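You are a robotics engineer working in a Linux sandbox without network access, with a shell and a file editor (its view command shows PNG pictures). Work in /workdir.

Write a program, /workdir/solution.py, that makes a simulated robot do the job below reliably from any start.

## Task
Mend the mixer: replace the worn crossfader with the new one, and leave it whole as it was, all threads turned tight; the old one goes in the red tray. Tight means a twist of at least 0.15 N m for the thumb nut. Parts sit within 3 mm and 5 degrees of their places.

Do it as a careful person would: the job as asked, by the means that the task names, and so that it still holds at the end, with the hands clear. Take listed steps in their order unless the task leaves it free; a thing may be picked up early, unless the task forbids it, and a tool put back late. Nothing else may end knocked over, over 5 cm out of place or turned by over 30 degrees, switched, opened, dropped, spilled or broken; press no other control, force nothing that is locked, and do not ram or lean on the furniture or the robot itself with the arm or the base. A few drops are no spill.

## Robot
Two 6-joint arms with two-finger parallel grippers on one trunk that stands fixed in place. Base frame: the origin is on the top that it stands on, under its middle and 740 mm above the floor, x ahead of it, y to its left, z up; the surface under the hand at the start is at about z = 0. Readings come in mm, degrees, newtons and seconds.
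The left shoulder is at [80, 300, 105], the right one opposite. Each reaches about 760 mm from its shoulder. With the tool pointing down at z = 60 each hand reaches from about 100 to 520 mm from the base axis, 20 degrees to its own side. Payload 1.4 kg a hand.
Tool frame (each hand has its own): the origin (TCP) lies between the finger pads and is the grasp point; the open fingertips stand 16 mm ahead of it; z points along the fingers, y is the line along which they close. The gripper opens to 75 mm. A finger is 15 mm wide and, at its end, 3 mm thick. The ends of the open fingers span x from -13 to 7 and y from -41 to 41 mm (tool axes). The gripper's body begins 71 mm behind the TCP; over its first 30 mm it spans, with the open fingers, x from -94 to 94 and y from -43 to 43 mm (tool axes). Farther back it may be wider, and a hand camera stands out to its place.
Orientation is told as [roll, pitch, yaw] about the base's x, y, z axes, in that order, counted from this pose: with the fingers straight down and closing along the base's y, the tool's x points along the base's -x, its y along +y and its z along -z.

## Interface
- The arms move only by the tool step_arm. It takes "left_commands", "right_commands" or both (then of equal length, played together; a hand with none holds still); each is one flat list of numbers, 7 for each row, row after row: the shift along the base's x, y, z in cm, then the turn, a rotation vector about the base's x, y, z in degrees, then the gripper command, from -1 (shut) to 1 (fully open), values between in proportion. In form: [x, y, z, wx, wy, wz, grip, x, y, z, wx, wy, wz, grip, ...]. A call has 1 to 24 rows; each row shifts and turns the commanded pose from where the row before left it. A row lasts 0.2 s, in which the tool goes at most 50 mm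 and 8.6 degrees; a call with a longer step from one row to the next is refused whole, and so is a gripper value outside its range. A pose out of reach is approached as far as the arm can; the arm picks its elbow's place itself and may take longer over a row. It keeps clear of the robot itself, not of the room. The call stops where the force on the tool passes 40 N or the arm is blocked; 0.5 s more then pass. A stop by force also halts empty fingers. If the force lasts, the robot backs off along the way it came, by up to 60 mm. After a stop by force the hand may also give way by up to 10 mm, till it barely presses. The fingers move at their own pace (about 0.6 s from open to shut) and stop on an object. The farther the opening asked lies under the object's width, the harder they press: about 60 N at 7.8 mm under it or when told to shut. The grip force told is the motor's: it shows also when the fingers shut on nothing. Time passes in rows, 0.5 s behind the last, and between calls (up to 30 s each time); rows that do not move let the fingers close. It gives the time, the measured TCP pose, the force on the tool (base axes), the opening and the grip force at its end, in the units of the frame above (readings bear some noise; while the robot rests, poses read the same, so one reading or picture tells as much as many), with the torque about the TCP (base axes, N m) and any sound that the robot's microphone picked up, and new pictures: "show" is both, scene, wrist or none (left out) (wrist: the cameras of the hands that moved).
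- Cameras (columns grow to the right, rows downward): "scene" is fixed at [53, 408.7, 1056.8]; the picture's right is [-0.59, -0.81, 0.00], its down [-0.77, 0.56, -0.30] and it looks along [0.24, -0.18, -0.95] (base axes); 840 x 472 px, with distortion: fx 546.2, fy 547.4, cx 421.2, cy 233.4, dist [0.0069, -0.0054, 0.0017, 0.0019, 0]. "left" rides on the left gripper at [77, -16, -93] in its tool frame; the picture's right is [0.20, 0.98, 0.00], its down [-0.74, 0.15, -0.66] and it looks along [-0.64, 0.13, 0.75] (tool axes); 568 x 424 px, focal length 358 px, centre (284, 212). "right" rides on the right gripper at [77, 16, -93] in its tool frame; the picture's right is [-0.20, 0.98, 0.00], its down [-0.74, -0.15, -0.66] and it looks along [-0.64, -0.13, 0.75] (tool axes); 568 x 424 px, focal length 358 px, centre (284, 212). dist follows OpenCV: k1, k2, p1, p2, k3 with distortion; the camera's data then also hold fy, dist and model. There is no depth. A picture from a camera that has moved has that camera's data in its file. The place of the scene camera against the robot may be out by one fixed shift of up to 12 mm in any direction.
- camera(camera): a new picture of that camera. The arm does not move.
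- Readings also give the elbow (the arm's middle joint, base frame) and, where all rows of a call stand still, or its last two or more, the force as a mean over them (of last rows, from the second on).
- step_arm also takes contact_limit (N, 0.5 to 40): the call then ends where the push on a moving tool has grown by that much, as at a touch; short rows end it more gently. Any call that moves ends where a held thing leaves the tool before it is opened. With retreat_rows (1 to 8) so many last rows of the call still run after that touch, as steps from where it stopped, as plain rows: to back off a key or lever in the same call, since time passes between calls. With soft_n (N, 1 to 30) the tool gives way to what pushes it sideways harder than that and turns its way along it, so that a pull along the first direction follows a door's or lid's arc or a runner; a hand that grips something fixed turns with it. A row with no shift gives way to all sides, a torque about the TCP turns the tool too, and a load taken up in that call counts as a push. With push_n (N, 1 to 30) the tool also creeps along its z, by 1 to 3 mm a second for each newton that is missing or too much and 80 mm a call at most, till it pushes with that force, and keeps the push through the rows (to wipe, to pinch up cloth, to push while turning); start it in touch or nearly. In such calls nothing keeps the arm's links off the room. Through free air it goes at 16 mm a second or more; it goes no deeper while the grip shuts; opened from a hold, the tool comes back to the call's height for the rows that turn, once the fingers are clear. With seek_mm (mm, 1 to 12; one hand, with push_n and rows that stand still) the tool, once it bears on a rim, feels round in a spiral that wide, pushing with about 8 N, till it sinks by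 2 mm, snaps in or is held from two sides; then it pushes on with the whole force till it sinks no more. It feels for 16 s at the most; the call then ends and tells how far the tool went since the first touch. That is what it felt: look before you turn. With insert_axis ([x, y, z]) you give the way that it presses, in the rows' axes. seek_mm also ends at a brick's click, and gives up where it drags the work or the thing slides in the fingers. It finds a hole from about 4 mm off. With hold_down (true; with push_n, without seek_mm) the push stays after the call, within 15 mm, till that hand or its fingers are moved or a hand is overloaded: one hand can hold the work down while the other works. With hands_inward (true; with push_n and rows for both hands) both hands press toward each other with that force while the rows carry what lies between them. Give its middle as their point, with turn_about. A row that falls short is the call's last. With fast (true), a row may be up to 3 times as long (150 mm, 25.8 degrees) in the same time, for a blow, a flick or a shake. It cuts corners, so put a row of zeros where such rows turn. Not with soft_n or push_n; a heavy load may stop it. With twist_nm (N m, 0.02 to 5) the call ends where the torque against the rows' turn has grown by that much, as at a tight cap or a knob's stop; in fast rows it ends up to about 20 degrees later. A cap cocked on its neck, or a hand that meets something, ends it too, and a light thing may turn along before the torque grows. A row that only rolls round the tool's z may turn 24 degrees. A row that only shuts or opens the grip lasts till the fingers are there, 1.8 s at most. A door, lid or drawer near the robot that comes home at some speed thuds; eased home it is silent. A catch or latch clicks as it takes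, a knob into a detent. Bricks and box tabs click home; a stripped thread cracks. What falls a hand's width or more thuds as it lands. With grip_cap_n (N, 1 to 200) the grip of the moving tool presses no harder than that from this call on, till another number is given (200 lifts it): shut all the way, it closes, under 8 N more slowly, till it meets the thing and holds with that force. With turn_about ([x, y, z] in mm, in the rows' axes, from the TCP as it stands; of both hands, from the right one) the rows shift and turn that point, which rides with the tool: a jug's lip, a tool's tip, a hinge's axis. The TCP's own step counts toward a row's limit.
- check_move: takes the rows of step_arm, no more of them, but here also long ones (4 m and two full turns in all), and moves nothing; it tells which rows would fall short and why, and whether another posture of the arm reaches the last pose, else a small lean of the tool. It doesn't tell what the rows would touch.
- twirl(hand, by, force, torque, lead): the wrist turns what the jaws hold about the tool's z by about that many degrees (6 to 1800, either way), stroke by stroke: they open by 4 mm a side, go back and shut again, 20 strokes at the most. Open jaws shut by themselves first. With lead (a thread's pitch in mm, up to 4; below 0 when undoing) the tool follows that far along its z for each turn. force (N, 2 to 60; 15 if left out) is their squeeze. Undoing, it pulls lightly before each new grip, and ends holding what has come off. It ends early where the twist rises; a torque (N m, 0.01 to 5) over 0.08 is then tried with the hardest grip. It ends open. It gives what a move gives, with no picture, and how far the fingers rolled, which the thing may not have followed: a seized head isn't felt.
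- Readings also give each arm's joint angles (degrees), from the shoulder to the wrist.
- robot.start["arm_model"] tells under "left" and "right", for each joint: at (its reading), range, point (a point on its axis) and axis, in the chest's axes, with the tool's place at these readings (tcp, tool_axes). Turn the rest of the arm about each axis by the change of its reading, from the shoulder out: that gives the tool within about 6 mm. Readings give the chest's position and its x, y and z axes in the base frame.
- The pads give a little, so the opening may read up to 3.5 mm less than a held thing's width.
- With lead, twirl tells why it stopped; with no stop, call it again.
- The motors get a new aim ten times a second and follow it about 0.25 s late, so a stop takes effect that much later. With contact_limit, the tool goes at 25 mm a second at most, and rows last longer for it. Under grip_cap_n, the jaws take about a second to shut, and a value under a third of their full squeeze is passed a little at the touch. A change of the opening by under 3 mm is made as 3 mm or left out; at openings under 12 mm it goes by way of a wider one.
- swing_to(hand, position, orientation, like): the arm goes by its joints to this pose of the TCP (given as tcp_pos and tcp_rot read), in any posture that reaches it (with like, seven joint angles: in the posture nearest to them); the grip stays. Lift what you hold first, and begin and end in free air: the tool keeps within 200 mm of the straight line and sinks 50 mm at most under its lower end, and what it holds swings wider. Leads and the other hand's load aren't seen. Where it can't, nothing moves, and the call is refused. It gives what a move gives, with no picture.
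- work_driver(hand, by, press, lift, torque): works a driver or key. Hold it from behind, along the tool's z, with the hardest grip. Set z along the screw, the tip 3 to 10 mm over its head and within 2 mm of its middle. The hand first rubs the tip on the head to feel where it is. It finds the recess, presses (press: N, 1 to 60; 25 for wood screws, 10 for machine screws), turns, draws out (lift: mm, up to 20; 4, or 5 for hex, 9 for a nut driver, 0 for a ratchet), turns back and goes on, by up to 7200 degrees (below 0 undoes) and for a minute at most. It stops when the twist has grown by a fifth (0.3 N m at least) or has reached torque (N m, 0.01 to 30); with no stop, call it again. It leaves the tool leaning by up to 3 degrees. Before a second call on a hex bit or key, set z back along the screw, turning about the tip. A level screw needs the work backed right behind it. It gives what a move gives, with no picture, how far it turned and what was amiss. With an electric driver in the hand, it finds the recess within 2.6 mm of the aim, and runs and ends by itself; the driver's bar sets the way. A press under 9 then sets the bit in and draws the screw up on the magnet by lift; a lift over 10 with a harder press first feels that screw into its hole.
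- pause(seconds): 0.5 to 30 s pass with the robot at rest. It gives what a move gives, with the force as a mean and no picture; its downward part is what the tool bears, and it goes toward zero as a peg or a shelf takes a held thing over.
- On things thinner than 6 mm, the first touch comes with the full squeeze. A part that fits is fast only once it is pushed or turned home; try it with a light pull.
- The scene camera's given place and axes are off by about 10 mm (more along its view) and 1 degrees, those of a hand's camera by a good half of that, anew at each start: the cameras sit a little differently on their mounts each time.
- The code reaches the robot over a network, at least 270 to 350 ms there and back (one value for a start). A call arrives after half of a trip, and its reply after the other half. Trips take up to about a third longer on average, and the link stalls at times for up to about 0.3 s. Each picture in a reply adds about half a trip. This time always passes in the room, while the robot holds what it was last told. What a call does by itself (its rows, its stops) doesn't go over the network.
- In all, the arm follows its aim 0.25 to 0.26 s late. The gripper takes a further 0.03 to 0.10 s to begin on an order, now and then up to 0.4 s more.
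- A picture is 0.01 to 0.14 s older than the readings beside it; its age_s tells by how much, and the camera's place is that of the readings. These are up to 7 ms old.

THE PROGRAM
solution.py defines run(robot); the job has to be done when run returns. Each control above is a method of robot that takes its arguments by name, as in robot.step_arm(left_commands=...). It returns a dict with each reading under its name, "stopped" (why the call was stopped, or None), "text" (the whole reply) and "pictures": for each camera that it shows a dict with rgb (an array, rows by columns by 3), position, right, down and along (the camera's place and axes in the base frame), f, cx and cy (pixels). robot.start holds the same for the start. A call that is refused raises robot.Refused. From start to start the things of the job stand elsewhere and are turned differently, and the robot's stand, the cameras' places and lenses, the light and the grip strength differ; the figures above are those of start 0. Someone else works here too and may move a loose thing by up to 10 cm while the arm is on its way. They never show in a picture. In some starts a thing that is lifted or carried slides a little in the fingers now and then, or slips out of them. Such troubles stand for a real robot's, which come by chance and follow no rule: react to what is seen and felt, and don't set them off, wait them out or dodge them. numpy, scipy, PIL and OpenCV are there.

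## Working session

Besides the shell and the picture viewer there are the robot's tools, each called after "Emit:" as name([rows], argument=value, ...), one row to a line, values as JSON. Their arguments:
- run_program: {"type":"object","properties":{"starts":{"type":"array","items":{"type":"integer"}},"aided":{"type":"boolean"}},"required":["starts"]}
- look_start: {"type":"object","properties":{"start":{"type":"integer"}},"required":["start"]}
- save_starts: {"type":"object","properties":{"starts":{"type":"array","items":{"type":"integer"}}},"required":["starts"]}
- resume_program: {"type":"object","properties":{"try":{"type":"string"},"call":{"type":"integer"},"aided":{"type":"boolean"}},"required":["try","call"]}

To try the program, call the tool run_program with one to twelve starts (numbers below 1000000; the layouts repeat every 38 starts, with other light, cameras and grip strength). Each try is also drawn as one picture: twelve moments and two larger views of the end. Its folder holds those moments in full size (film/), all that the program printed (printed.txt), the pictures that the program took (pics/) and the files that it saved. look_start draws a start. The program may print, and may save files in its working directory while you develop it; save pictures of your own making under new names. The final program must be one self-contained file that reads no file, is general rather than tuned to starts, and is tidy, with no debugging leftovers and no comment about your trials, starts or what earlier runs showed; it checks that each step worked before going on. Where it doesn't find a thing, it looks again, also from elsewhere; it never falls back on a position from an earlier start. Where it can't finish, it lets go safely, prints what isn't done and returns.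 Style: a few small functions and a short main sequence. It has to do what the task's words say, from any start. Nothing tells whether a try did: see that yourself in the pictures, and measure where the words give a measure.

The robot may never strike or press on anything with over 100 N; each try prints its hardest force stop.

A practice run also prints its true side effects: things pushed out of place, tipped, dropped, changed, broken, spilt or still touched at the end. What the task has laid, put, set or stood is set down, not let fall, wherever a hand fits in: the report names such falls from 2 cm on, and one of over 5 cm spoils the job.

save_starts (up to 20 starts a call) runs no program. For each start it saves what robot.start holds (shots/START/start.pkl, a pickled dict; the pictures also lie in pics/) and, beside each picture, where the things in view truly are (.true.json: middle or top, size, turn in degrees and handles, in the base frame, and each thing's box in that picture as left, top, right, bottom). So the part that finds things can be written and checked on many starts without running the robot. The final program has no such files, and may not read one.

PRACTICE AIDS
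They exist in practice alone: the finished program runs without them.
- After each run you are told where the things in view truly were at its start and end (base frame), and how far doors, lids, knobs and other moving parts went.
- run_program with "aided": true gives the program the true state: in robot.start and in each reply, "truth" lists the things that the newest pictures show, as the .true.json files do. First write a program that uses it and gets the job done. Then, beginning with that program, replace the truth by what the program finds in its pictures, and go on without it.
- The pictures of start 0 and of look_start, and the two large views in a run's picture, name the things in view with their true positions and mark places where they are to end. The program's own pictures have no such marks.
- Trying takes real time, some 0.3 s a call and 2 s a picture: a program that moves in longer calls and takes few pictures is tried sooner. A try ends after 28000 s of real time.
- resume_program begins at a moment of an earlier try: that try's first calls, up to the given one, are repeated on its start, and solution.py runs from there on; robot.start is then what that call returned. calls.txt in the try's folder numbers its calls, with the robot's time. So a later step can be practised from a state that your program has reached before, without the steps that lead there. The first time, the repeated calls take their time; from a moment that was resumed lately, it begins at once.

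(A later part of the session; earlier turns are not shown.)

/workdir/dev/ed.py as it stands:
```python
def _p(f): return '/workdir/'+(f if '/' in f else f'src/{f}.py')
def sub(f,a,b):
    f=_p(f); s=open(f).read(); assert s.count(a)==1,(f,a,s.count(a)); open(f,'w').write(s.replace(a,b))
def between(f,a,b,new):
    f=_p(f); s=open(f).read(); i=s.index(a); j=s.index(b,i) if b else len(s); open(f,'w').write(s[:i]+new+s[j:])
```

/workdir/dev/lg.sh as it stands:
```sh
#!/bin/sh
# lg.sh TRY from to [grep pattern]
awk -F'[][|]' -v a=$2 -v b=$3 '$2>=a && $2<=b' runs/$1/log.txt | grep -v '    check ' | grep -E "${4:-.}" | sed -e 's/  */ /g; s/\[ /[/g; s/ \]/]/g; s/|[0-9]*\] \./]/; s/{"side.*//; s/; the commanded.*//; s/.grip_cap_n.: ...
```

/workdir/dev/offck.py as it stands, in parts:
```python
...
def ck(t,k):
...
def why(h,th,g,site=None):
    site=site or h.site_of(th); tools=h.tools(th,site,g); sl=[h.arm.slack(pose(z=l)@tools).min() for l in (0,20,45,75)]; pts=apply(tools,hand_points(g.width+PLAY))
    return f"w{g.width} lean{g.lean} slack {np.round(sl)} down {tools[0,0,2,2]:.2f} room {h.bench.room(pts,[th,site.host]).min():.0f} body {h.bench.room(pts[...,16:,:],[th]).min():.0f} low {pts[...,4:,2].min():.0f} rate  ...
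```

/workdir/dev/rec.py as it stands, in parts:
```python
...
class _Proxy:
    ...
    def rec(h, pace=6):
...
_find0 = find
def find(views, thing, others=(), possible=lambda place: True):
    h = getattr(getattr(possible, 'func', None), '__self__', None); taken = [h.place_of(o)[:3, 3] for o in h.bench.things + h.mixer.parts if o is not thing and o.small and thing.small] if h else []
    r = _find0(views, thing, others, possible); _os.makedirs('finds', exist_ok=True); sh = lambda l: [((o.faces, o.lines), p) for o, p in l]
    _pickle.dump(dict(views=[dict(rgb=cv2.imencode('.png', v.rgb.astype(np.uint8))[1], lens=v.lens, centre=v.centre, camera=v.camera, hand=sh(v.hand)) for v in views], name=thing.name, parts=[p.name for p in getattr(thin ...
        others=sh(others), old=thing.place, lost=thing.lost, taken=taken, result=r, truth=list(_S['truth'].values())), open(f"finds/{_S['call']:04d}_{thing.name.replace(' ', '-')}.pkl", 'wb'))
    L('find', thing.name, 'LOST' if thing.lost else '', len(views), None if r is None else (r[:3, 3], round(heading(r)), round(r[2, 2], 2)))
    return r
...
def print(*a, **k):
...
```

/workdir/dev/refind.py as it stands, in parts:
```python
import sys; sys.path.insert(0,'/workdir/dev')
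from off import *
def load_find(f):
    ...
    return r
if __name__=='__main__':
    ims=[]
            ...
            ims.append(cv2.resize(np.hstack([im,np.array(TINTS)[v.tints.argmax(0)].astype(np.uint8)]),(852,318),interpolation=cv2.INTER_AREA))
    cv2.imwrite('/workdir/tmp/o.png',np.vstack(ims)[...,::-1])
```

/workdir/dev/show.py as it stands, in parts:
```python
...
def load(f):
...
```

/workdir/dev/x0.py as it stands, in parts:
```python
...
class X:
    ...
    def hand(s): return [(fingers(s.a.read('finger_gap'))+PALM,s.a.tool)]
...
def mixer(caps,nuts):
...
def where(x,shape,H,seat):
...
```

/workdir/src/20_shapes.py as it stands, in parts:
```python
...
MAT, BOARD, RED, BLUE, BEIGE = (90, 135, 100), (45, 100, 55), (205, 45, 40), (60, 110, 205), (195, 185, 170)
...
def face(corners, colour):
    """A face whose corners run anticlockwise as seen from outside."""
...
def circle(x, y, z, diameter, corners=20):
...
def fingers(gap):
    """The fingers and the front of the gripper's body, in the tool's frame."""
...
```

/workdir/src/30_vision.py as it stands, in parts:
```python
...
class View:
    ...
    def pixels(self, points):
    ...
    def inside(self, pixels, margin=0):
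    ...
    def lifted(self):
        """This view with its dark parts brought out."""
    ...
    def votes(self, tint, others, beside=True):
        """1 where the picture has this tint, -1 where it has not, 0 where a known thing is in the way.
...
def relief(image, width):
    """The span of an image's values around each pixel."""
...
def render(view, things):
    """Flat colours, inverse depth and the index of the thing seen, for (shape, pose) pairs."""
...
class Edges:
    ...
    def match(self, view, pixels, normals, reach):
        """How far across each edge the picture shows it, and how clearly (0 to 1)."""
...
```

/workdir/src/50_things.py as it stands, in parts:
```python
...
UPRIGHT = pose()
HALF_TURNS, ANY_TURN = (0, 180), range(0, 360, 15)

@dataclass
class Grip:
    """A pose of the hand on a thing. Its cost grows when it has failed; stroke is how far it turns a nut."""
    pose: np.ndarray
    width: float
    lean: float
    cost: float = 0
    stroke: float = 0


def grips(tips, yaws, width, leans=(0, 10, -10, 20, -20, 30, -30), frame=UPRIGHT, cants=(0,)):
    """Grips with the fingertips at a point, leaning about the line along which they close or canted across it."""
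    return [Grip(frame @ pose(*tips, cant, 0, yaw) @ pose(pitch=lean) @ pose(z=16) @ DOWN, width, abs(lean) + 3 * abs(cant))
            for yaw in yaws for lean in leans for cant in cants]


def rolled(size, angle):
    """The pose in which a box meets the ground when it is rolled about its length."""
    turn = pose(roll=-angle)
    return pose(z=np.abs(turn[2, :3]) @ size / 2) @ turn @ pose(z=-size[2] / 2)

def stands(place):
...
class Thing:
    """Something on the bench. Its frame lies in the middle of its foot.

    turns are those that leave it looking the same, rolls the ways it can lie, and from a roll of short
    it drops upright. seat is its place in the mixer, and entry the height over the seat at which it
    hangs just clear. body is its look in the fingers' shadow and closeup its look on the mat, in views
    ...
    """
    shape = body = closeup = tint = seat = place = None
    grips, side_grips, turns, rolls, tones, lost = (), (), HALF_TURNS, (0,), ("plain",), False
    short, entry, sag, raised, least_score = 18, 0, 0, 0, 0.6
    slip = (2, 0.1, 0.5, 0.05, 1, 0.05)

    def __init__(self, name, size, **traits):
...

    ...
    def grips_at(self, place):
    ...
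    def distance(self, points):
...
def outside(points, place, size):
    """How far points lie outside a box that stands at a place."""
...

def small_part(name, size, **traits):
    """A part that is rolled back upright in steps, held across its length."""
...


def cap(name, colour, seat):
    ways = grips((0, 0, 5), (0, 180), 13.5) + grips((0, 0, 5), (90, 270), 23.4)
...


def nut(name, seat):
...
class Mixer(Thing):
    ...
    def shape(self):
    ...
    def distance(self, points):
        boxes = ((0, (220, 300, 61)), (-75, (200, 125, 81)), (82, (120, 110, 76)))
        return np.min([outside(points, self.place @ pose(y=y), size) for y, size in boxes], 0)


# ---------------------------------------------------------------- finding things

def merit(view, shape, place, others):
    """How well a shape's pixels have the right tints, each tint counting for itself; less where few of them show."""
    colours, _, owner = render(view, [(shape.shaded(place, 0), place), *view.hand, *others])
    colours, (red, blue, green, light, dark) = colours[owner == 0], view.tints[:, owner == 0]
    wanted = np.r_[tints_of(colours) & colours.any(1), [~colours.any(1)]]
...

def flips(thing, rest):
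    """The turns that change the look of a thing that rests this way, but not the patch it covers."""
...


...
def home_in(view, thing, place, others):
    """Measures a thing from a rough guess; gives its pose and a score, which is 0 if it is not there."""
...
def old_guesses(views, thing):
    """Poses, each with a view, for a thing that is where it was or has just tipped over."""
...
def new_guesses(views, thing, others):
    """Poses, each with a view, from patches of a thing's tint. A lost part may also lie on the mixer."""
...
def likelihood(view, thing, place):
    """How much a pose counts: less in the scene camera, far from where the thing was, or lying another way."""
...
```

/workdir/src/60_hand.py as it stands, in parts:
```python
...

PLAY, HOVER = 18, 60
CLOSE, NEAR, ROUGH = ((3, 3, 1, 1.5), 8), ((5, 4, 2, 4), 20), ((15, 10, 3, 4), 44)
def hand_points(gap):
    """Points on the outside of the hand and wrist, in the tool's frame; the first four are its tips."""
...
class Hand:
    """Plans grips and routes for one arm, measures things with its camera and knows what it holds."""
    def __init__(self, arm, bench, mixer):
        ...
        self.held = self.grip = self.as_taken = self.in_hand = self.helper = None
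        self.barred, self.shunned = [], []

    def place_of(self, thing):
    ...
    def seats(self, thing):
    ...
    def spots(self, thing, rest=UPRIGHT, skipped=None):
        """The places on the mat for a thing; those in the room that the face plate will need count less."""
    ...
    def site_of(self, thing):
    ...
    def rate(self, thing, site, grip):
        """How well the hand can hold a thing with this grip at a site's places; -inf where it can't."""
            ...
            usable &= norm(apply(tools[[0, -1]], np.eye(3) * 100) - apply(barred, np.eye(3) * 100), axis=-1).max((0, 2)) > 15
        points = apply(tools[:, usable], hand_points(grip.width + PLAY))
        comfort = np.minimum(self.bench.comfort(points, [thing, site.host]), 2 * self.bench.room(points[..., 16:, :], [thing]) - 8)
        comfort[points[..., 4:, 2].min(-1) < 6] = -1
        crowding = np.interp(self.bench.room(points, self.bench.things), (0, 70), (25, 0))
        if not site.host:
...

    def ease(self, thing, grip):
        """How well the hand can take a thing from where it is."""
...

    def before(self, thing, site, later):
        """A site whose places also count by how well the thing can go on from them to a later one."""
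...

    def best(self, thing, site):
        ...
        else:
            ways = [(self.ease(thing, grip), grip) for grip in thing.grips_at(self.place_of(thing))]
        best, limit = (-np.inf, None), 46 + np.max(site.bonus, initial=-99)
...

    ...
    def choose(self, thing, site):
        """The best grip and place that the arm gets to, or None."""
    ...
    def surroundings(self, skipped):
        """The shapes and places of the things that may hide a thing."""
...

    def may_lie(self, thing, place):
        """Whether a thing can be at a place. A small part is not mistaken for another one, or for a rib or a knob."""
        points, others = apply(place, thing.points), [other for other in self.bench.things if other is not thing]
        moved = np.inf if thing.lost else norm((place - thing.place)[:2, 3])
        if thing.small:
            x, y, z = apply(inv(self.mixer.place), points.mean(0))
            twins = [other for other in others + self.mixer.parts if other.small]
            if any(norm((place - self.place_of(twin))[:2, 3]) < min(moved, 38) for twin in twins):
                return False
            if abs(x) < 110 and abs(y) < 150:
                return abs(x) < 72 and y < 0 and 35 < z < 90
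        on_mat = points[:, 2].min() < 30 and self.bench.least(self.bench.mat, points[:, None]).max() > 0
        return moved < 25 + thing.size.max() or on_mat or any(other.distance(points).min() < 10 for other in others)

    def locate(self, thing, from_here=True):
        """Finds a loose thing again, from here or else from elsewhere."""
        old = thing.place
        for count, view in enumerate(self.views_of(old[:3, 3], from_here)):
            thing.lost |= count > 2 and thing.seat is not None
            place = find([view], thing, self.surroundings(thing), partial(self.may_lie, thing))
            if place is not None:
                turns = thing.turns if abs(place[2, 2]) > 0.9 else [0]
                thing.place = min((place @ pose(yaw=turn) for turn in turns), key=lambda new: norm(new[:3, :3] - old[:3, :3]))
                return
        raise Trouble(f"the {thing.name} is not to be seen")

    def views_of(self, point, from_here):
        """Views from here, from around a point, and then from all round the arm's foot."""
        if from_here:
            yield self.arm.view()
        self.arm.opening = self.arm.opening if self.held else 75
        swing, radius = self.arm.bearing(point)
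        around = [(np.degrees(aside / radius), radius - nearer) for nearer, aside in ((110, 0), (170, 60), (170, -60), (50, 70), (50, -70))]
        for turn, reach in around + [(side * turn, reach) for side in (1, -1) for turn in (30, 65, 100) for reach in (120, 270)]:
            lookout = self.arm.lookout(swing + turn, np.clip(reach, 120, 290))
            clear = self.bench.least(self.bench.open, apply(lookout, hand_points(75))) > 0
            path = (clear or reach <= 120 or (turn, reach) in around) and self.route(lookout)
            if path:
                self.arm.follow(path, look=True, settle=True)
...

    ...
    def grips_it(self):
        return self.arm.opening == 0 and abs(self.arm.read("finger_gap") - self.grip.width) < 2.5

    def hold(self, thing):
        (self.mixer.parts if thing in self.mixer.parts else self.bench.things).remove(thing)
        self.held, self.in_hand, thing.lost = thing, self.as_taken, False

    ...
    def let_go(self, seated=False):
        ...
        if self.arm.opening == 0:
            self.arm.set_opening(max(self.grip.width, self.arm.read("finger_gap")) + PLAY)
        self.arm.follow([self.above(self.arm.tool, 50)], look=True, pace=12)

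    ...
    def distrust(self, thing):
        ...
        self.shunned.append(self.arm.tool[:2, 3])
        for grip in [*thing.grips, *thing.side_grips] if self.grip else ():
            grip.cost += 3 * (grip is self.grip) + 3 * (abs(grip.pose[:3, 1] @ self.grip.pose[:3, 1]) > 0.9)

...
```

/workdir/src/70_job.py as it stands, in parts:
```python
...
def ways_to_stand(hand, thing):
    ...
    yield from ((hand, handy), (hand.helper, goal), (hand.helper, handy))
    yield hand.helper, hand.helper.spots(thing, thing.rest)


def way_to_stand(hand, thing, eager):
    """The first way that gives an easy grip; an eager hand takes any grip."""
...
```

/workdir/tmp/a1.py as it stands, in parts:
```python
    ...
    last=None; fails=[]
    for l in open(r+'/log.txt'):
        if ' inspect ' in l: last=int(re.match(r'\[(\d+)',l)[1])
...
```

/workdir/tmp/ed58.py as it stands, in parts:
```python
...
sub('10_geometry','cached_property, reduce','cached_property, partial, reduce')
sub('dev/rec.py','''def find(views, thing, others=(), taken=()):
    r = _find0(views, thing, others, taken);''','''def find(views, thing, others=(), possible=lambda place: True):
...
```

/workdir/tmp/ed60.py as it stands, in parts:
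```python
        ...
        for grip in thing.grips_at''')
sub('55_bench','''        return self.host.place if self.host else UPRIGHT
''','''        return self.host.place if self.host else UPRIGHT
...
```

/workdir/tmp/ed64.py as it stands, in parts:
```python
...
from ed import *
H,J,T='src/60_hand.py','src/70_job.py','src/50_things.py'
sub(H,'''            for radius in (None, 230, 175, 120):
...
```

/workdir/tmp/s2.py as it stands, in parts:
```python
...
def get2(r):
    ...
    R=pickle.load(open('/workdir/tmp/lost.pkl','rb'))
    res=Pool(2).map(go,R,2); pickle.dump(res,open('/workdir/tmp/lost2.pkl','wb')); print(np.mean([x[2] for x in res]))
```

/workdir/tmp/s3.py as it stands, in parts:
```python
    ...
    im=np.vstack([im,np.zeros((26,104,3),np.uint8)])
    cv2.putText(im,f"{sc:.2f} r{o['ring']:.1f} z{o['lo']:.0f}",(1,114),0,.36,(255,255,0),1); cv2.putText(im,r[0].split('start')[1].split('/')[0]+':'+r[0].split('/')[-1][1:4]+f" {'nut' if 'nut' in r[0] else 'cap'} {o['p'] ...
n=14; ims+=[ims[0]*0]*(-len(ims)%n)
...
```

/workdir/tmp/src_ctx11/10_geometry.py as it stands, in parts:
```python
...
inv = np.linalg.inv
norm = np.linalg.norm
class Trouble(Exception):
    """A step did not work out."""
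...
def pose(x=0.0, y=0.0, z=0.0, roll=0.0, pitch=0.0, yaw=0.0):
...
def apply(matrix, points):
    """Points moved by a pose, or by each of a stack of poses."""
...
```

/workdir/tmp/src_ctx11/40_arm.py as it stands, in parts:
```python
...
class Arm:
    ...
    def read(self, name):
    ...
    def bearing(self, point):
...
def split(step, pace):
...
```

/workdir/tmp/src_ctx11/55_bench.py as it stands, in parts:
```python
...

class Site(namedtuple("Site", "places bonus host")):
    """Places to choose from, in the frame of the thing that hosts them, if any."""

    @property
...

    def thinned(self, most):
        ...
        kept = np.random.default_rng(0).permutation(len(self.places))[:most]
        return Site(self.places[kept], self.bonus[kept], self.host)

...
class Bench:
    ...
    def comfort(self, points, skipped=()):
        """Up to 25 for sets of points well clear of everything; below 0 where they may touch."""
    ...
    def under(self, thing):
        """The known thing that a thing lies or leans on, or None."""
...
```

```bash
cd /workdir && cat > tmp/t2.py <<'E'
import sys,re; sys.path.insert(0,'/workdir/dev')
from offck import *
from refind import load_find
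cases=[]
for t in sorted(glob.glob('/workdir/runs/040_*'))+['/workdir/runs/041_start86']:
    step=None
    for l in open(t+'/log.txt'):
        m=re.match(r'\[(\d+)\|\d+\] STEP (\d+)',l)
        if m: step=int(m[2])
        m=re.match(r'\[(\d+)\|\d+\] PRINT Trouble: DROP (.*(cap|nut)) ',l)
        if m: cases.append((t.split('/')[-1],step,int(m[1]),m[2]))
def state(c):
    t,step,call,name=c; h,helper,tray,fader=ck(t,step); th=next(p for p in h.mixer.caps+h.mixer.nuts if p.name==name)
    fs=[f for f in sorted(glob.glob(f"/workdir/runs/{t}/finds/*{name.replace(' ','-')}.pkl")) if int(f.split('/')[-1][:4])>call]
    f,d=next((f,d) for f in fs for d in [pickle.load(open(f,'rb'))] if d['result'] is not None)
    if th in h.mixer.parts: h.mixer.parts.remove(th); h.bench.things.append(th)
    th.place,th.lost=d['result'],True
    return h,th,f
if __name__=='__main__':
  ims=[]
  for c in cases:
    h,th,f=state(c); loc=apply(inv(h.mixer.place),th.middle); near=min((norm((h.place_of(o)-th.place)[:2,3]),o.name) for o in h.bench.things+h.mixer.parts if o.small and o is not th)
    e=[h.ease(th,g) for g in th.grips_at(th.place)]
    print(c[0][9:],c[3],'M',loc.round(),'up %.1f'%th.place[2,2],'r %.0f'%h.arm.bearing(th.middle)[1],'near %.0f'%near[0],'ease %.0f'%max(e))
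    d=load_find(f); v=d['views'][0]; im=np.clip(255*(v.rgb/255)**.6,0,255).astype(np.uint8); u=v.pixels(th.middle); cv2.circle(im,tuple(u.round().astype(int).tolist()),32,(255,0,255),1)
    im=cv2.resize(cv2.getRectSubPix(im,(280,280),tuple(u.tolist())),(200,200),interpolation=cv2.INTER_AREA); cv2.putText(im,c[0][9:]+' '+c[3],(2,12),0,.45,(255,255,0),1); ims.append(im)
  n=6; ims+=[ims[0]*0]*(-len(ims)%n)
  cv2.imwrite('/workdir/tmp/o.png',np.vstack([np.hstack(ims[i:i+n]) for i in range(0,len(ims),n)])[...,::-1])
E
python3 tmp/t2.py
```

```text
10 right cap M [-134.  -77.   21.] up 1.0 r 315 near 64 ease 24
25 left cap M [-419.  -68.   15.] up 1.0 r 636 near 339 ease -inf
32 left cap M [-114.  -73.   40.] up 1.0 r 323 near 58 ease -inf
36 left nut M [-180. -162.  -11.] up -1.0 r 380 near 172 ease -inf
36 right cap M [ 46. -54.  67.] up -0.0 r 362 near 75 ease 35
37 right cap M [   9. -149.   71.] up -1.0 r 463 near 43 ease 7
56 right nut M [-181.   23.  -14.] up 1.0 r 459 near 70 ease 43
58 red cap M [ 18. -42.  62.] up -0.0 r 380 near 113 ease 37
61 left cap M [-129.  -27.   36.] up 1.0 r 505 near 102 ease -inf
64 right cap M [-148.   34.   18.] up -1.0 r 433 near 78 ease 23
67 left cap M [ 175. -111.   -3.] up -1.0 r 282 near 86 ease -1
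7 right cap M [  3. -22.  59.] up 0.0 r 283 near 94 ease 38
7 red cap M [-188.    6.    9.] up -0.0 r 416 near 154 ease 24
8 right cap M [141. -11.  10.] up -1.0 r 433 near 125 ease -inf
```

View /workdir/tmp/o.png

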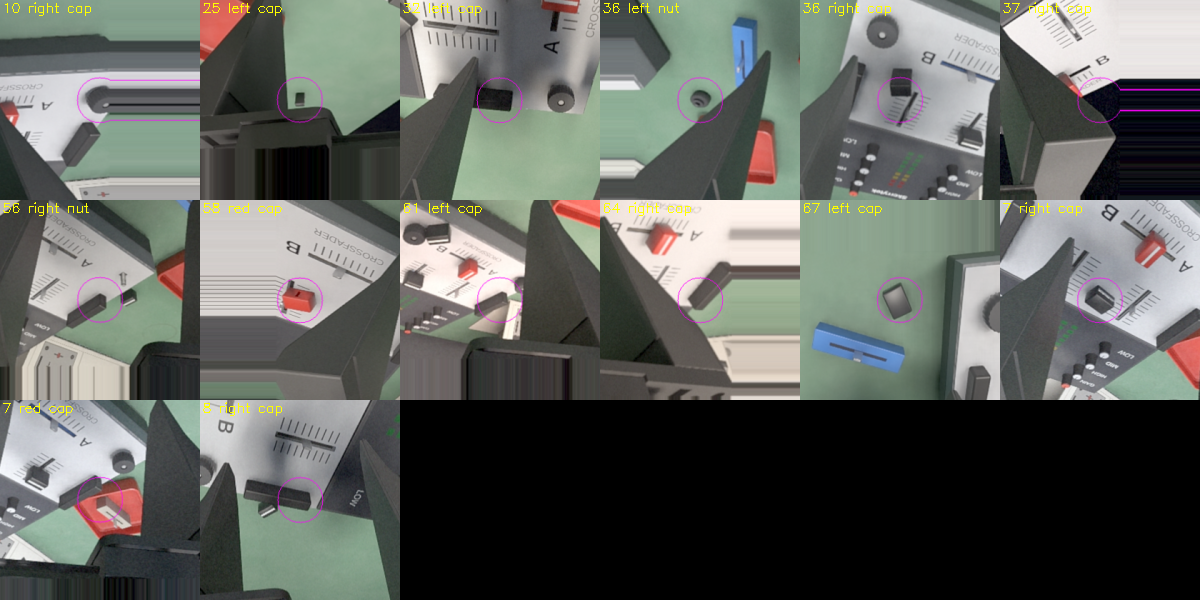

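```bash
cd /workdir && cat > tmp/s4.py <<'E'
import sys; sys.path.insert(0,'/workdir/dev'); sys.path.insert(0,'/workdir/tmp')
from s2 import *
res=pickle.load(open('/workdir/tmp/lost2.pkl','rb')); items=[]
def W(o,r):
    x,y,z=o['loc']; over=abs(x)<112 and abs(y)<152
    lo=o['lo']
    sup=(min(abs(lo-61),abs(lo-34) if abs(x)<62 and abs(y+107)<36 else 99) if over else abs(lo))
    return o['s']*o['l']*min(o['nov']/.6,1)*max(1-2.5*o['ring'],0)*(o['occ']<.5)*np.interp(sup,(12,25) if r[3] else (25,45),(1,0))*(norm(o['p'][:2,3]-(60,300*np.sign(1)))<2000)
for r,out,_ in res:
    if out: o=max(out,key=lambda o:W(o,r)); items.append((W(o,r),r,o))
items=[i for i in items if i[0]>.08]
items.sort(key=lambda x:-x[0]); print(len(items)); ims=[]
for sc,r,o in items:
    d=load_find(r[0]); v=d['views'][0]; im=np.clip(255*(v.rgb/255)**.6,0,255).astype(np.uint8); h=int(np.sqrt(o['n'])*1.3)+8
    im=cv2.resize(cv2.getRectSubPix(im,(2*h,2*h),tuple(o['px'].tolist())),(96,96),interpolation=cv2.INTER_AREA)
    im=np.vstack([im,np.zeros((26,96,3),np.uint8)])
    cv2.putText(im,f"{sc:.2f} r{o['ring']:.1f} z{o['lo']:.0f}",(1,106),0,.34,(255,255,0),1); cv2.putText(im,r[0].split('start')[1].split('/')[0]+':'+r[0].split('/')[-1][1:4]+f" {'nut' if 'nut' in r[0] else 'cap'} {o['p'][2,2]:.0f}",(1,119),0,.34,(0,255,255),1); ims.append(im)
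n=14; ims+=[ims[0]*0]*(-len(ims)%n)
cv2.imwrite('/workdir/tmp/o.png',np.vstack([np.hstack(ims[i:i+n]) for i in range(0,len(ims),n)])[...,::-1])
E
python3 tmp/s4.py
```

```text
105
```

View /workdir/tmp/o.png

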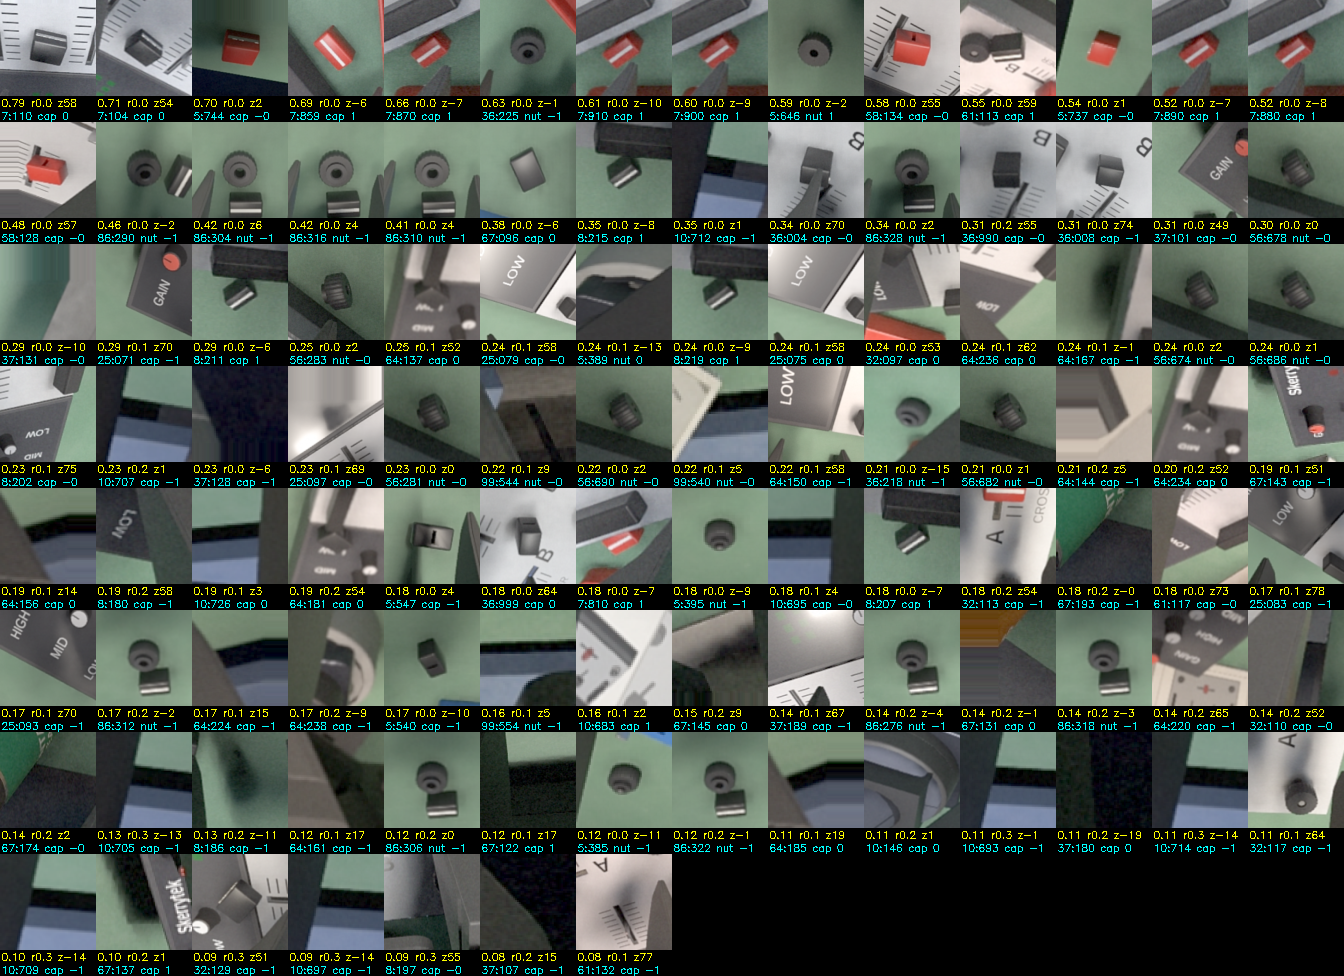

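```bash
cd /workdir && cat > tmp/s5.py <<'E'
import sys; sys.path.insert(0,'/workdir/dev'); sys.path.insert(0,'/workdir/tmp')
from s2 import *
cv2.setNumThreads(1)
def feats(x):
    r,out,_=x; d=get2(r); v=d['views'][0]; th=d['thing']; votes=v.votes(th.tint,d['others'],False)
    for o in out:
        o['c']=[1,1,1]
        if o['nov']<.15: continue
        own=(render(v,[(th.shape,o['p']),*v.hand])[2]==0).astype(np.uint8)
        ring=(cv2.dilate(own,np.ones((15,15)))>cv2.dilate(own,np.ones((5,5))))&(votes!=0)
        dist=norm(v.lifted.rgb[ring]-np.median(v.lifted.rgb[own>0],0),axis=1)
        o['c']=[((dist<t).sum()+10)/(ring.sum()+10) for t in (20,30,40)]
    return r,out,0
if __name__=='__main__':
    res=Pool(2).map(feats,pickle.load(open('/workdir/tmp/lost2.pkl','rb')),4); pickle.dump(res,open('/workdir/tmp/lost3.pkl','wb'))
E
time python3 tmp/s5.py
sed -i "s/lost2.pkl/lost3.pkl/; s/max(1-2.5\*o\['ring'\],0)/max(1-3*o['c'][1],0)/; s/o\['s'\]\*o\['l'\]/o['s']/; s/r{o\['ring'\]:.1f}/c{o['c'][1]:.2f}/" tmp/s4.py && python3 tmp/s4.py
```

```text
113
real	0m20.670s
user	0m39.240s
sys	0m1.379s
```

View /workdir/tmp/o.png

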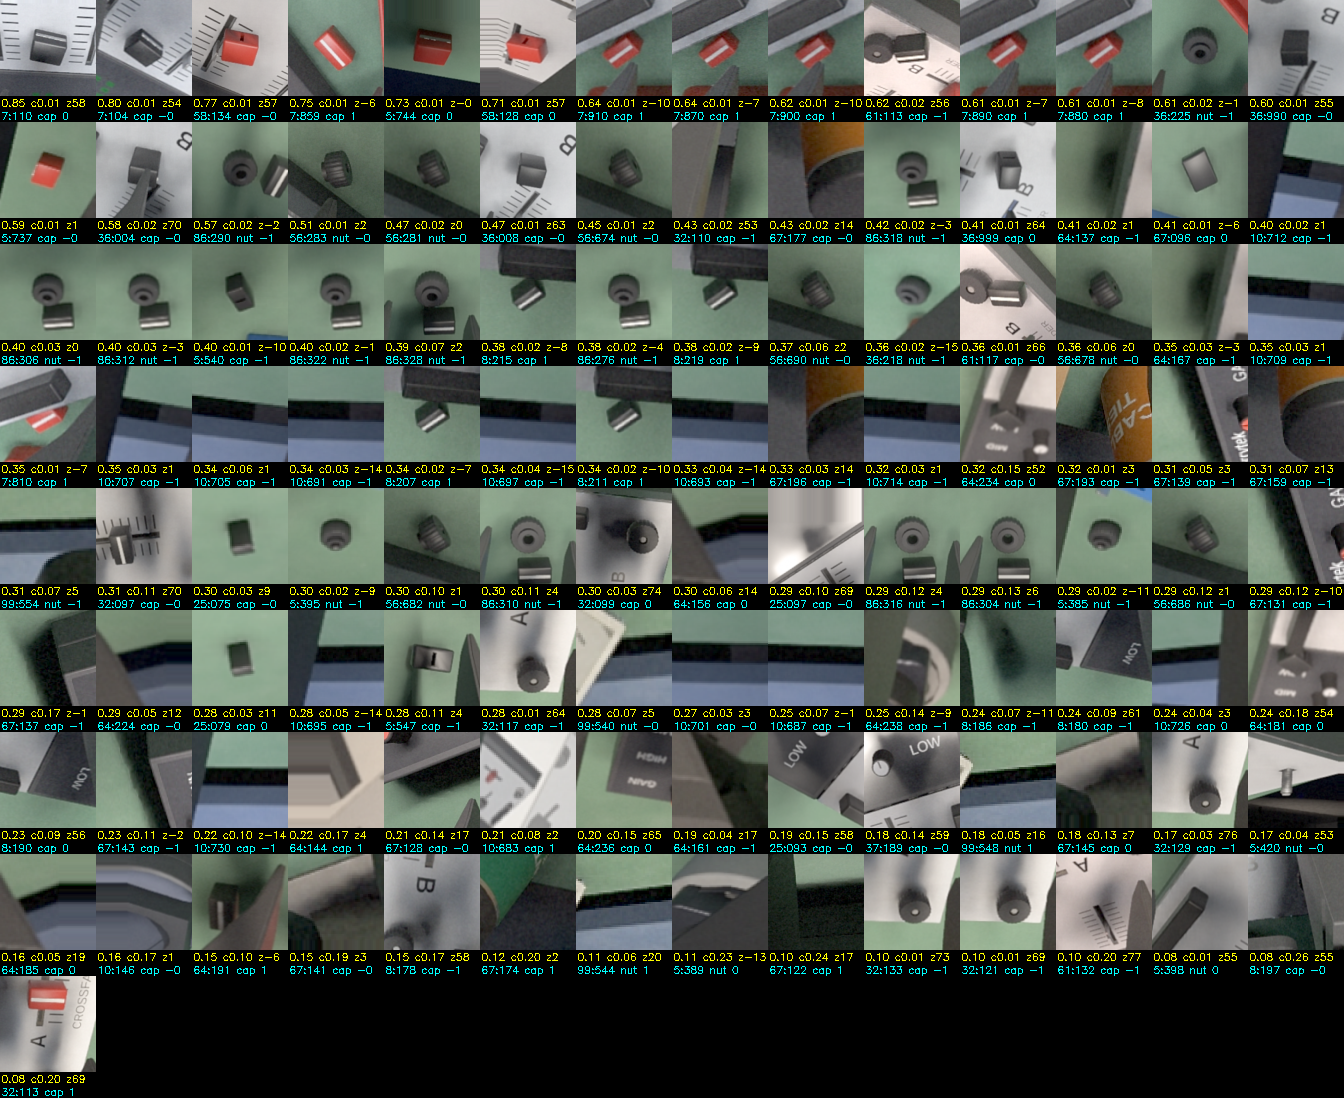

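```bash
cd /workdir && python3 - <<'E'
s=open('tmp/s5.py').read()
s=s.replace("for o in out:","nomat=v.votes(MAT,d['others'])<0\n    for o in out:")
s=s.replace("o['c']=[((dist<t).sum()+10)/(ring.sum()+10) for t in (20,30,40)]","o['c']=[(((dist<t)|nomat[ring]).sum()+10)/(ring.sum()+10) for t in (20,30,40)]")
open('tmp/s5.py','w').write(s)
E
python3 tmp/s5.py; sed -i "s/i\[0\]>.08/i[0]>.12/; s/1-3\*o/1-2.5*o/" tmp/s4.py; python3 tmp/s4.py
```

```text
72
```

View /workdir/tmp/o.png

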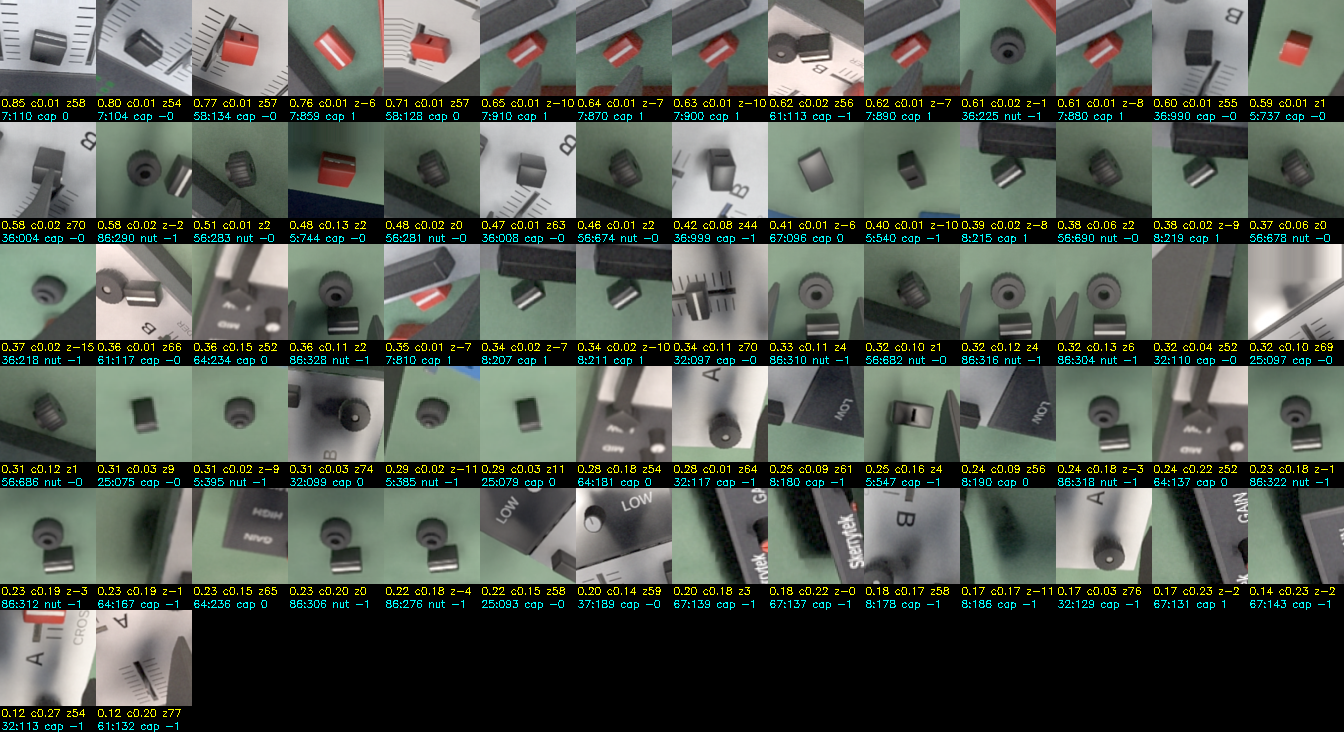

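```bash
cd /workdir && cp -r src tmp/src_ctx12a && cat > tmp/ed66.py <<'E'
import sys,re; sys.path.insert(0,'/workdir/dev')
from ed import *
T,H,J,B='50_things','60_hand','70_job','55_bench'
between(T,'@dataclass','def grips(','''@dataclass
class Grip:
    """A pose of the hand on a thing, whose cost grows when it has failed. stroke is how far it turns a nut.

    The fingers come on with some play, and the width that they then find may be off by the leeway.
    """
    pose: np.ndarray
    width: float
    lean: float
    cost: float = 0
    stroke: float = 0
    play: float = 18
    leeway: float = 2.5

    @property
    def opening(self):
        return self.width + self.play


''')
sub(T,'''    grips, side_grips, turns, rolls, tones, lost = (), (), HALF_TURNS, (0,), ("plain",), False
''','''    grips = side_grips = rescue_grips = ()
    turns, rolls, tones, lost = HALF_TURNS, (0,), ("plain",), False
''')
between(T,'def small_part(','def cap(','''def small_part(name, size, shape, **traits):
    """A part that is rolled back upright in steps, held across its length. Out of a tight place it is fetched from any side."""
    frames, corners = [inv(rolled(size, roll)) for roll in (0, 90, 180)], np.concatenate([face[0] for face in shape.faces])
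    ways = [replace(grip, leeway=15) for frame in frames[1:] for grip in grips((0, 0, 5), (90, 270), 23.4, (0, 18, -18, 36), frame)]
    rescues = [replace(grip, width=np.ptp(corners @ grip.pose[:3, 1]), play=10, leeway=15)
               for frame in frames for grip in grips((0, 0, 8), ANY_TURN, 0, (0, 20, -20), frame, (0, 18, -18))]
    return Thing(name, size, shape=shape, rolls=(0, 90, 180), side_grips=ways, rescue_grips=rescues, **traits)


''')
sub(T,'''        return np.min([outside(points, self.place @ pose(y=y), size) for y, size in boxes], 0)
''','''        return np.min([outside(points, self.place @ pose(y=y), size) for y, size in boxes], 0)

    def off_fittings(self, points):
        """How near points in the mixer's frame come to the ribs, knobs, levers, studs and parts on its top."""
        boxes = [(part.seat, part.size if part in self.parts else (7, 7, 14)) for part in self.caps + self.nuts]
        for side in (-1, 1):
            boxes += [(pose(side * 94.3, -47.4, 61), (11, 64, 17)), (pose(side * 52, 82, 60), (15, 108, 16))]
        return min(outside(points, place, size).min() for place, size in boxes)
''')
sub(T,'def flips(thing, rest):','''def isolation(view, thing, place, others):
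    """1 where a small part explains a patch of its tint that nothing else does, and all around it looks as it should."""
    _, nearness, owner = render(view, [(thing.shape, place), *view.hand])
    own, votes = owner == 0, view.votes(thing.tint, others, beside=False)
    new = (votes > 0) & (render(view, others)[1] < 1.1 * nearness)
    ring = (relief(own.astype(np.uint8), 15) > relief(own.astype(np.uint8), 5)) & ~own & (votes != 0)
    alike = norm(view.lifted.rgb[ring] - np.median(view.lifted.rgb[own], 0), axis=1) < 30
    wrong = alike | (view.votes(MAT, others)[ring] < 0)
    return min(new[own].mean() / 0.6, 1) * max(1 - 2.5 * (wrong.sum() + 10) / (ring.sum() + 10), 0)


def flips(thing, rest):''')
between(T,'def find(',None,'''def find(views, thing, others=(), possible=lambda place: True, least=0):
    """The possible pose at which a thing is most surely seen in these views, or None."""
    others, best = list(others), (0, None)
    for guesses in ([] if thing.place is None else old_guesses(views, thing), new_guesses(views, thing, others)):
        for guess, view in guesses:
            place, score = home_in(view, thing, guess, others)
            if score > best[0] and possible(place):
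                score *= isolation(view, thing, place, others) if thing.lost and thing.small else 1
                best = max(best, ((score > least) * score * likelihood(view, thing, place), place), key=lambda trial: trial[0])
        if best[0] > (0.42 if thing.small else 0.55):
            break
    return best[1]
''')
sub(B,'''class Site(namedtuple("Site", "places bonus host")):
    """Places to choose from, in the frame of the thing that hosts them, if any."""
''','''class Site(namedtuple("Site", "places bonus host grips", defaults=[()])):
    """Places to choose from, in the frame of the thing that hosts them, if any; and grips, if not the usual ones."""
''')
sub(B,'return Site(self.places[kept], self.bonus[kept], self.host)','return self._replace(places=self.places[kept], bonus=self.bonus[kept])')
for f in (H,J):
    p=f'/workdir/src/{f}.py'; s=open(p).read(); s=s.replace('grip.width + PLAY','grip.opening'); open(p,'w').write(s)
sub(H,'PLAY, HOVER = 18, 60','HOVER = 60')
sub(H,'max(self.grip.width, self.arm.read("finger_gap")) + PLAY','max(self.grip.width, self.arm.read("finger_gap")) + self.grip.play')
sub(H,'self.barred, self.shunned = [], []','self.barred, self.shunned, self.vain_looks = [], [], 0')
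sub(H,'''        comfort[points[..., 4:, 2].min(-1) < 6] = -1
''','''        comfort = np.where(points[..., 4:, 2].min(-1) < 6, -1, comfort + 3 * (grip.play < Grip.play))
''')
between(H,'    def ease(','    def before(','''    def cramping(self, thing, grip):
        """What it costs that the mixer hides a loose small part from the camera, or that its fittings are near the fingers."""
        place = inv(self.mixer.place) @ thing.place
        place[2, 3] += 61 * (self.bench.under(thing) is self.mixer) - apply(place, thing.points)[:, 2].min()
        sight = np.linspace(apply(place, thing.points).mean(0), (place @ grip.pose @ self.arm.mount)[:3, 3], 30)
        points = apply(place @ grip.pose, hand_points(grip.opening))
        room = self.mixer.off_fittings(np.linspace(points[:4], points[4:8], 5))
        hidden = outside(sight, UPRIGHT, (220, 300, 60)).min() < 0
        return np.inf if hidden or room < 1 else np.interp(room, (1, 8), (15, 0))

    def ease(self, thing, grip):
        """How well the hand can take a thing from where it is."""
        score = self.rate(thing, self.site_of(thing), grip)[0] - grip.cost
        return score - self.cramping(thing, grip) if score > -np.inf and thing.small and thing in self.bench.things else score

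''')
sub(H,'for grip in thing.grips_at(self.place_of(thing))]','for grip in site.grips or thing.grips_at(self.place_of(thing))]')
between(H,'    def may_lie(','    def views_of(','''    def may_lie(self, thing, place):
        """Whether a thing can be at a place. A small part is not mistaken for another one, or for a rib or a knob."""
        points, others = apply(place, thing.points), [other for other in self.bench.things if other is not thing]
        moved = np.inf if thing.lost else norm((place - thing.place)[:2, 3])
        if thing.small:
            x, y, z = apply(inv(self.mixer.place), points.mean(0))
            twins = [other for other in others + self.mixer.parts if other.small]
            if any(norm((place - self.place_of(twin))[:2, 3]) < (14 if thing.lost else min(moved, 38)) for twin in twins):
                return False
            if abs(x) < 110 and abs(y) < 150:
                return 50 < z < 88 and (thing.lost or moved < 15)
        on_mat = abs(points[:, 2].min()) < 30 and self.bench.least(self.bench.mat, points[:, None]).max() > 0
        return moved < 25 + thing.size.max() or on_mat or any(other.distance(points).min() < 10 for other in others)

    def refresh(self, view):
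        """Measures anew all that shows in a view, so that none of it is taken for a lost part."""
        for thing in self.bench.things:
            if not thing.lost and view.inside(view.pixels(apply(thing.place, thing.points))).any():
                place, score = home_in(view, thing, thing.place, self.surroundings(thing))
                thing.place = place if score else thing.place

    def locate(self, thing, from_here=True):
        """Finds a loose thing again, from here or else from elsewhere. A lost small part has to show clearly at first."""
        old, least = thing.place, 0
        for count, view in enumerate(self.views_of(old[:3, 3], from_here)):
            thing.lost |= count > 2 and thing.seat is not None
            if thing.lost and thing.small:
                self.refresh(view)
                least = max(0.36 - 0.03 * self.vain_looks, 0.2)
            place = find([view], thing, self.surroundings(thing), partial(self.may_lie, thing), least)
            if place is not None:
                turns = thing.turns if abs(place[2, 2]) > 0.9 else [0]
                thing.place = min((place @ pose(yaw=turn) for turn in turns), key=lambda new: norm(new[:3, :3] - old[:3, :3]))
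                return
            self.vain_looks += 1
        raise Trouble(f"the {thing.name} is not to be seen")

''')
sub(H,'''        return self.arm.opening == 0 and abs(self.arm.read("finger_gap") - self.grip.width) < 2.5
''','''        gap = self.arm.read("finger_gap")
        return self.arm.opening == 0 and gap > 4 and abs(gap - self.grip.width) < self.grip.leeway
''')
sub(H,'self.held, self.in_hand, thing.lost = thing, self.as_taken, False','self.held, self.in_hand, thing.lost, self.vain_looks = thing, self.as_taken, False, 0')
sub(H,'[*thing.grips, *thing.side_grips] if','[*thing.grips, *thing.side_grips, *thing.rescue_grips] if')
sub(J,'''    yield hand.helper, hand.helper.spots(thing, thing.rest)
''','''    yield hand.helper, hand.helper.spots(thing, thing.rest)
    for worker in (hand, hand.helper) if thing.small else ():
        yield worker, worker.spots(thing, thing.rest).thinned(3000)._replace(grips=thing.rescue_grips)
''')
sub('/workdir/dev/rec.py'[9:],'def find(views, thing, others=(), possible=lambda place: True):','def find(views, thing, others=(), possible=lambda place: True, least=0):')
sub('dev/rec.py','r = _find0(views, thing, others, possible);','r = _find0(views, thing, others, possible, least);')
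sub('dev/offck.py','g.width+PLAY','g.opening')
E
python3 tmp/ed66.py && grep -n PLAY src/* dev/*.py | cut -c1-120; cat > tmp/r1.py <<'E'
import sys; sys.path.insert(0,'/workdir/dev')
from offck import *
from multiprocessing import Pool
cv2.setNumThreads(1)
def go(a):
    t,seed,kind=a; rng=np.random.default_rng(seed); h,helper,tray,fader=ck(t,1 if seed%2 else 10)
    th=[h.mixer.caps[0],h.mixer.nuts[0]][seed//2%2]
    if th in h.mixer.parts: h.mixer.parts.remove(th); h.bench.things.append(th)
    rest=th.rests[rng.integers(3)]; M=h.mixer.levelled
    while True:
        p=pose(rng.uniform(-170,170),rng.uniform(-210,60),0,yaw=rng.uniform(0,360))@rest; pts=apply(p,th.points)
        d=outside(pts,UPRIGHT,(220,300,60)); far=outside(pts*(1,1,0)+(0,0,30),UPRIGHT,(220,300,60)).min()
        if kind=='top':
            p=pose(z=61)@p
            if abs(p[0,3])<105 and p[1,3]>-145 and h.mixer.off_fittings(apply(p,np.r_[th.points,[th.points.mean(0)]]))>0: far=h.mixer.off_fittings(apply(p,th.points)); break
        elif 0<far<45 and h.bench.room(apply(M@p,th.points),[th,h.mixer])>2: break
    th.place=h.mixer.place@p; th.lost=True; t0=time.time()
    if stands(th.place) and kind!='top' and h.choose(th,h.seats(th)): return kind,far,'direct',0
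    try: w,site=way_to_stand(h,th,False); r='rescue' if site.grips else 'normal'
    except Trouble: r='none'
    return kind,far,r,time.time()-t0,h.arm.bearing(th.middle)[1]
Hand.rest=lambda s:None
if __name__=='__main__':
    T=['041_start%d'%s for s in (94,96,102,105,112,83,86,101,108,97)]
    res=Pool(2).map(go,[(t,100*i+k,kind) for i,t in enumerate(T) for k in range(int(sys.argv[1])) for kind in ('top','mat','mat')[:2]],1)
    for kind in ('top','mat'):
        for lo,hi in ((0,5),(5,10),(10,20),(20,99)): print(kind,lo,hi,dict(Counter(r[2] for r in res if r[0]==kind and lo<=r[1]<hi)),[round(r[4]) for r in res if r[0]==kind and lo<=r[1]<hi and r[2]=='none'])
    print('time',np.percentile([r[3] for r in res],[50,90,100]))
E
time python3 tmp/r1.py 8
```

```text
Still running in the background as job /tmp/bash_jobs.1000/072c90c16a63 (pid 13968).
```

```bash
cat /tmp/bash_jobs.1000/072c90c16a63/stdout /tmp/bash_jobs.1000/072c90c16a63/stderr | cut -c1-200
```

```text
top 0 5 {'rescue': 1, 'normal': 13} []
top 5 10 {'normal': 16, 'rescue': 2} []
top 10 20 {'normal': 29, 'rescue': 3} []
top 20 99 {'normal': 16} []
mat 0 5 {'none': 3, 'direct': 1, 'normal': 2, 'rescue': 3} [258, 355, 88]
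mat 5 10 {'rescue': 3, 'normal': 1, 'direct': 3} []
mat 10 20 {'rescue': 8, 'normal': 4, 'direct': 4} []
mat 20 99 {'normal': 28, 'rescue': 6, 'direct': 14} []
time [ 7.86 22.05 30.79]

real	13m47.902s
user	23m47.485s
sys	2m55.159s
```

```bash
cd /workdir && W=150 sh dev/lg.sh 040_start58 427 490 'track|locate|PRINT|plan' | head -20; cat dev/zoom.py | head -20; ls runs/040_start58/fits | sed -n '/^043[0-9]/p;/^048[0-9]/p'
```

```text
[427|1149] PRINT Trouble: DROP worn crossfader 0.91.
[433|1162] locate worn crossfader at [432.7 408.3 10.] up [0. -1. 0.] hd 72 truth [([445.0, 418.0, 13.0], -134.0)]
[435|1162] plan worn crossfader w21.4 lean0 to [441.7 421.6 12.7] roll -49->-38
[438|1173] locate worn crossfader at [435.5 406.5 9.] up [0. -1. 0.] hd 71 truth [([445.0, 418.0, 13.0], -134.0)]
[439|1178] track worn crossfader False q=0.00 moved [0. 0. 0. -0. 0. -0.] miss [5.3 -19.3 -37.3]
[439|1178] PRINT Trouble: the worn crossfader is not where it was.
[443|1187] locate worn crossfader at [432.6 408.6 9.5] up [0. -1. 0.] hd 72 truth [([445.0, 418.0, 13.0], -134.0)]
[445|1187] plan worn crossfader w21.4 lean10 to [440.1 419.2 12.8] roll -52->-26
[453|1218] locate worn crossfader at [434.3 412.6 8.2] up [0. -1. 0.] hd 72 truth [([445.0, 418.0, 13.0], -134.0)]
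[455|1218] plan worn crossfader w21.4 lean10 to [440.1 419.2 12.8] roll -51->-26
[461|1238] locate worn crossfader at [433.7 409.6 8.3] up [0. -1. -0.] hd 73 truth [([445.0, 418.0, 13.0], -134.0)]
[463|1238] plan worn crossfader w21.4 lean10 to [440.1 419.2 12.8] roll -52->-26
[469|1259] locate worn crossfader at [433.2 409.4 8.2] up [0. -1. 0.] hd 73 truth [([445.0, 418.0, 13.0], -134.0)]
[471|1259] plan worn crossfader w21.4 lean10 to [440.1 419.2 12.8] roll -52->-26
[477|1280] locate worn crossfader at [432.9 409.1 9.1] up [0. -1. 0.] hd 72 truth [([445.0, 418.0, 13.0], -134.0)]
[477|1280] PRINT Trouble: the worn crossfader is never where it was.
[481|1291] locate worn crossfader at [432.7 408.3 9.8] up [0. -1. 0.] hd 72 truth [([445.0, 418.0, 13.0], -134.0)]
[483|1291] plan worn crossfader w21.4 lean0 to [441.7 421.6 12.7] roll -49->-38
[486|1303] locate worn crossfader at [435.5 406.2 9.] up [0. -1. 0.] hd 71 truth [([445.0, 418.0, 13.0], -134.0)]
[487|1307] track worn crossfader False q=0.00 moved [0. 0. 0. 0. 0. -0.] miss [5. -18.7 -37.3]
"""zoom.py TRY cols half calls... : crops around recorded fits -> tmp/o.png"""
import sys; sys.path.insert(0,'/workdir/dev')
from show import *
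t,cols,h=sys.argv[1],int(sys.argv[2]),int(sys.argv[3]); ims=[]; sc=240/(2*h)
for c in sys.argv[4:]:
    tt,c=c.split(':') if ':' in c else (t,c)
    n,_,tag=c.partition('_')
    for f in sorted(glob.glob(f'/workdir/runs/{tt}/fits/{int(n):04d}_{tag}*.pkl')):
        d=load(f); v=d['view']; pts=np.vstack([c for c,_,_ in d['shape'].faces]); u=v.pixels(apply(d['place'],pts.mean(0)))
        v.rgb=255*(v.rgb/255)**.7
        im=draw(d,sc,[(d['place'],(255,255,0))]); im=cv2.getRectSubPix(im,(240,240),tuple((u*sc).tolist())); cv2.putText(im,f"{tt[9:]}:{n} q{d['q']:.2f}",(4,14),0,.5,(255,0,255),1); ims.append(im)
ims+=[ims[0]*0]*(-len(ims)%cols)
cv2.imwrite('/workdir/tmp/o.png',np.vstack([np.hstack(ims[i:i+cols]) for i in range(0,len(ims),cols)])[...,::-1])
0439_track.pkl
0487_track.pkl
```

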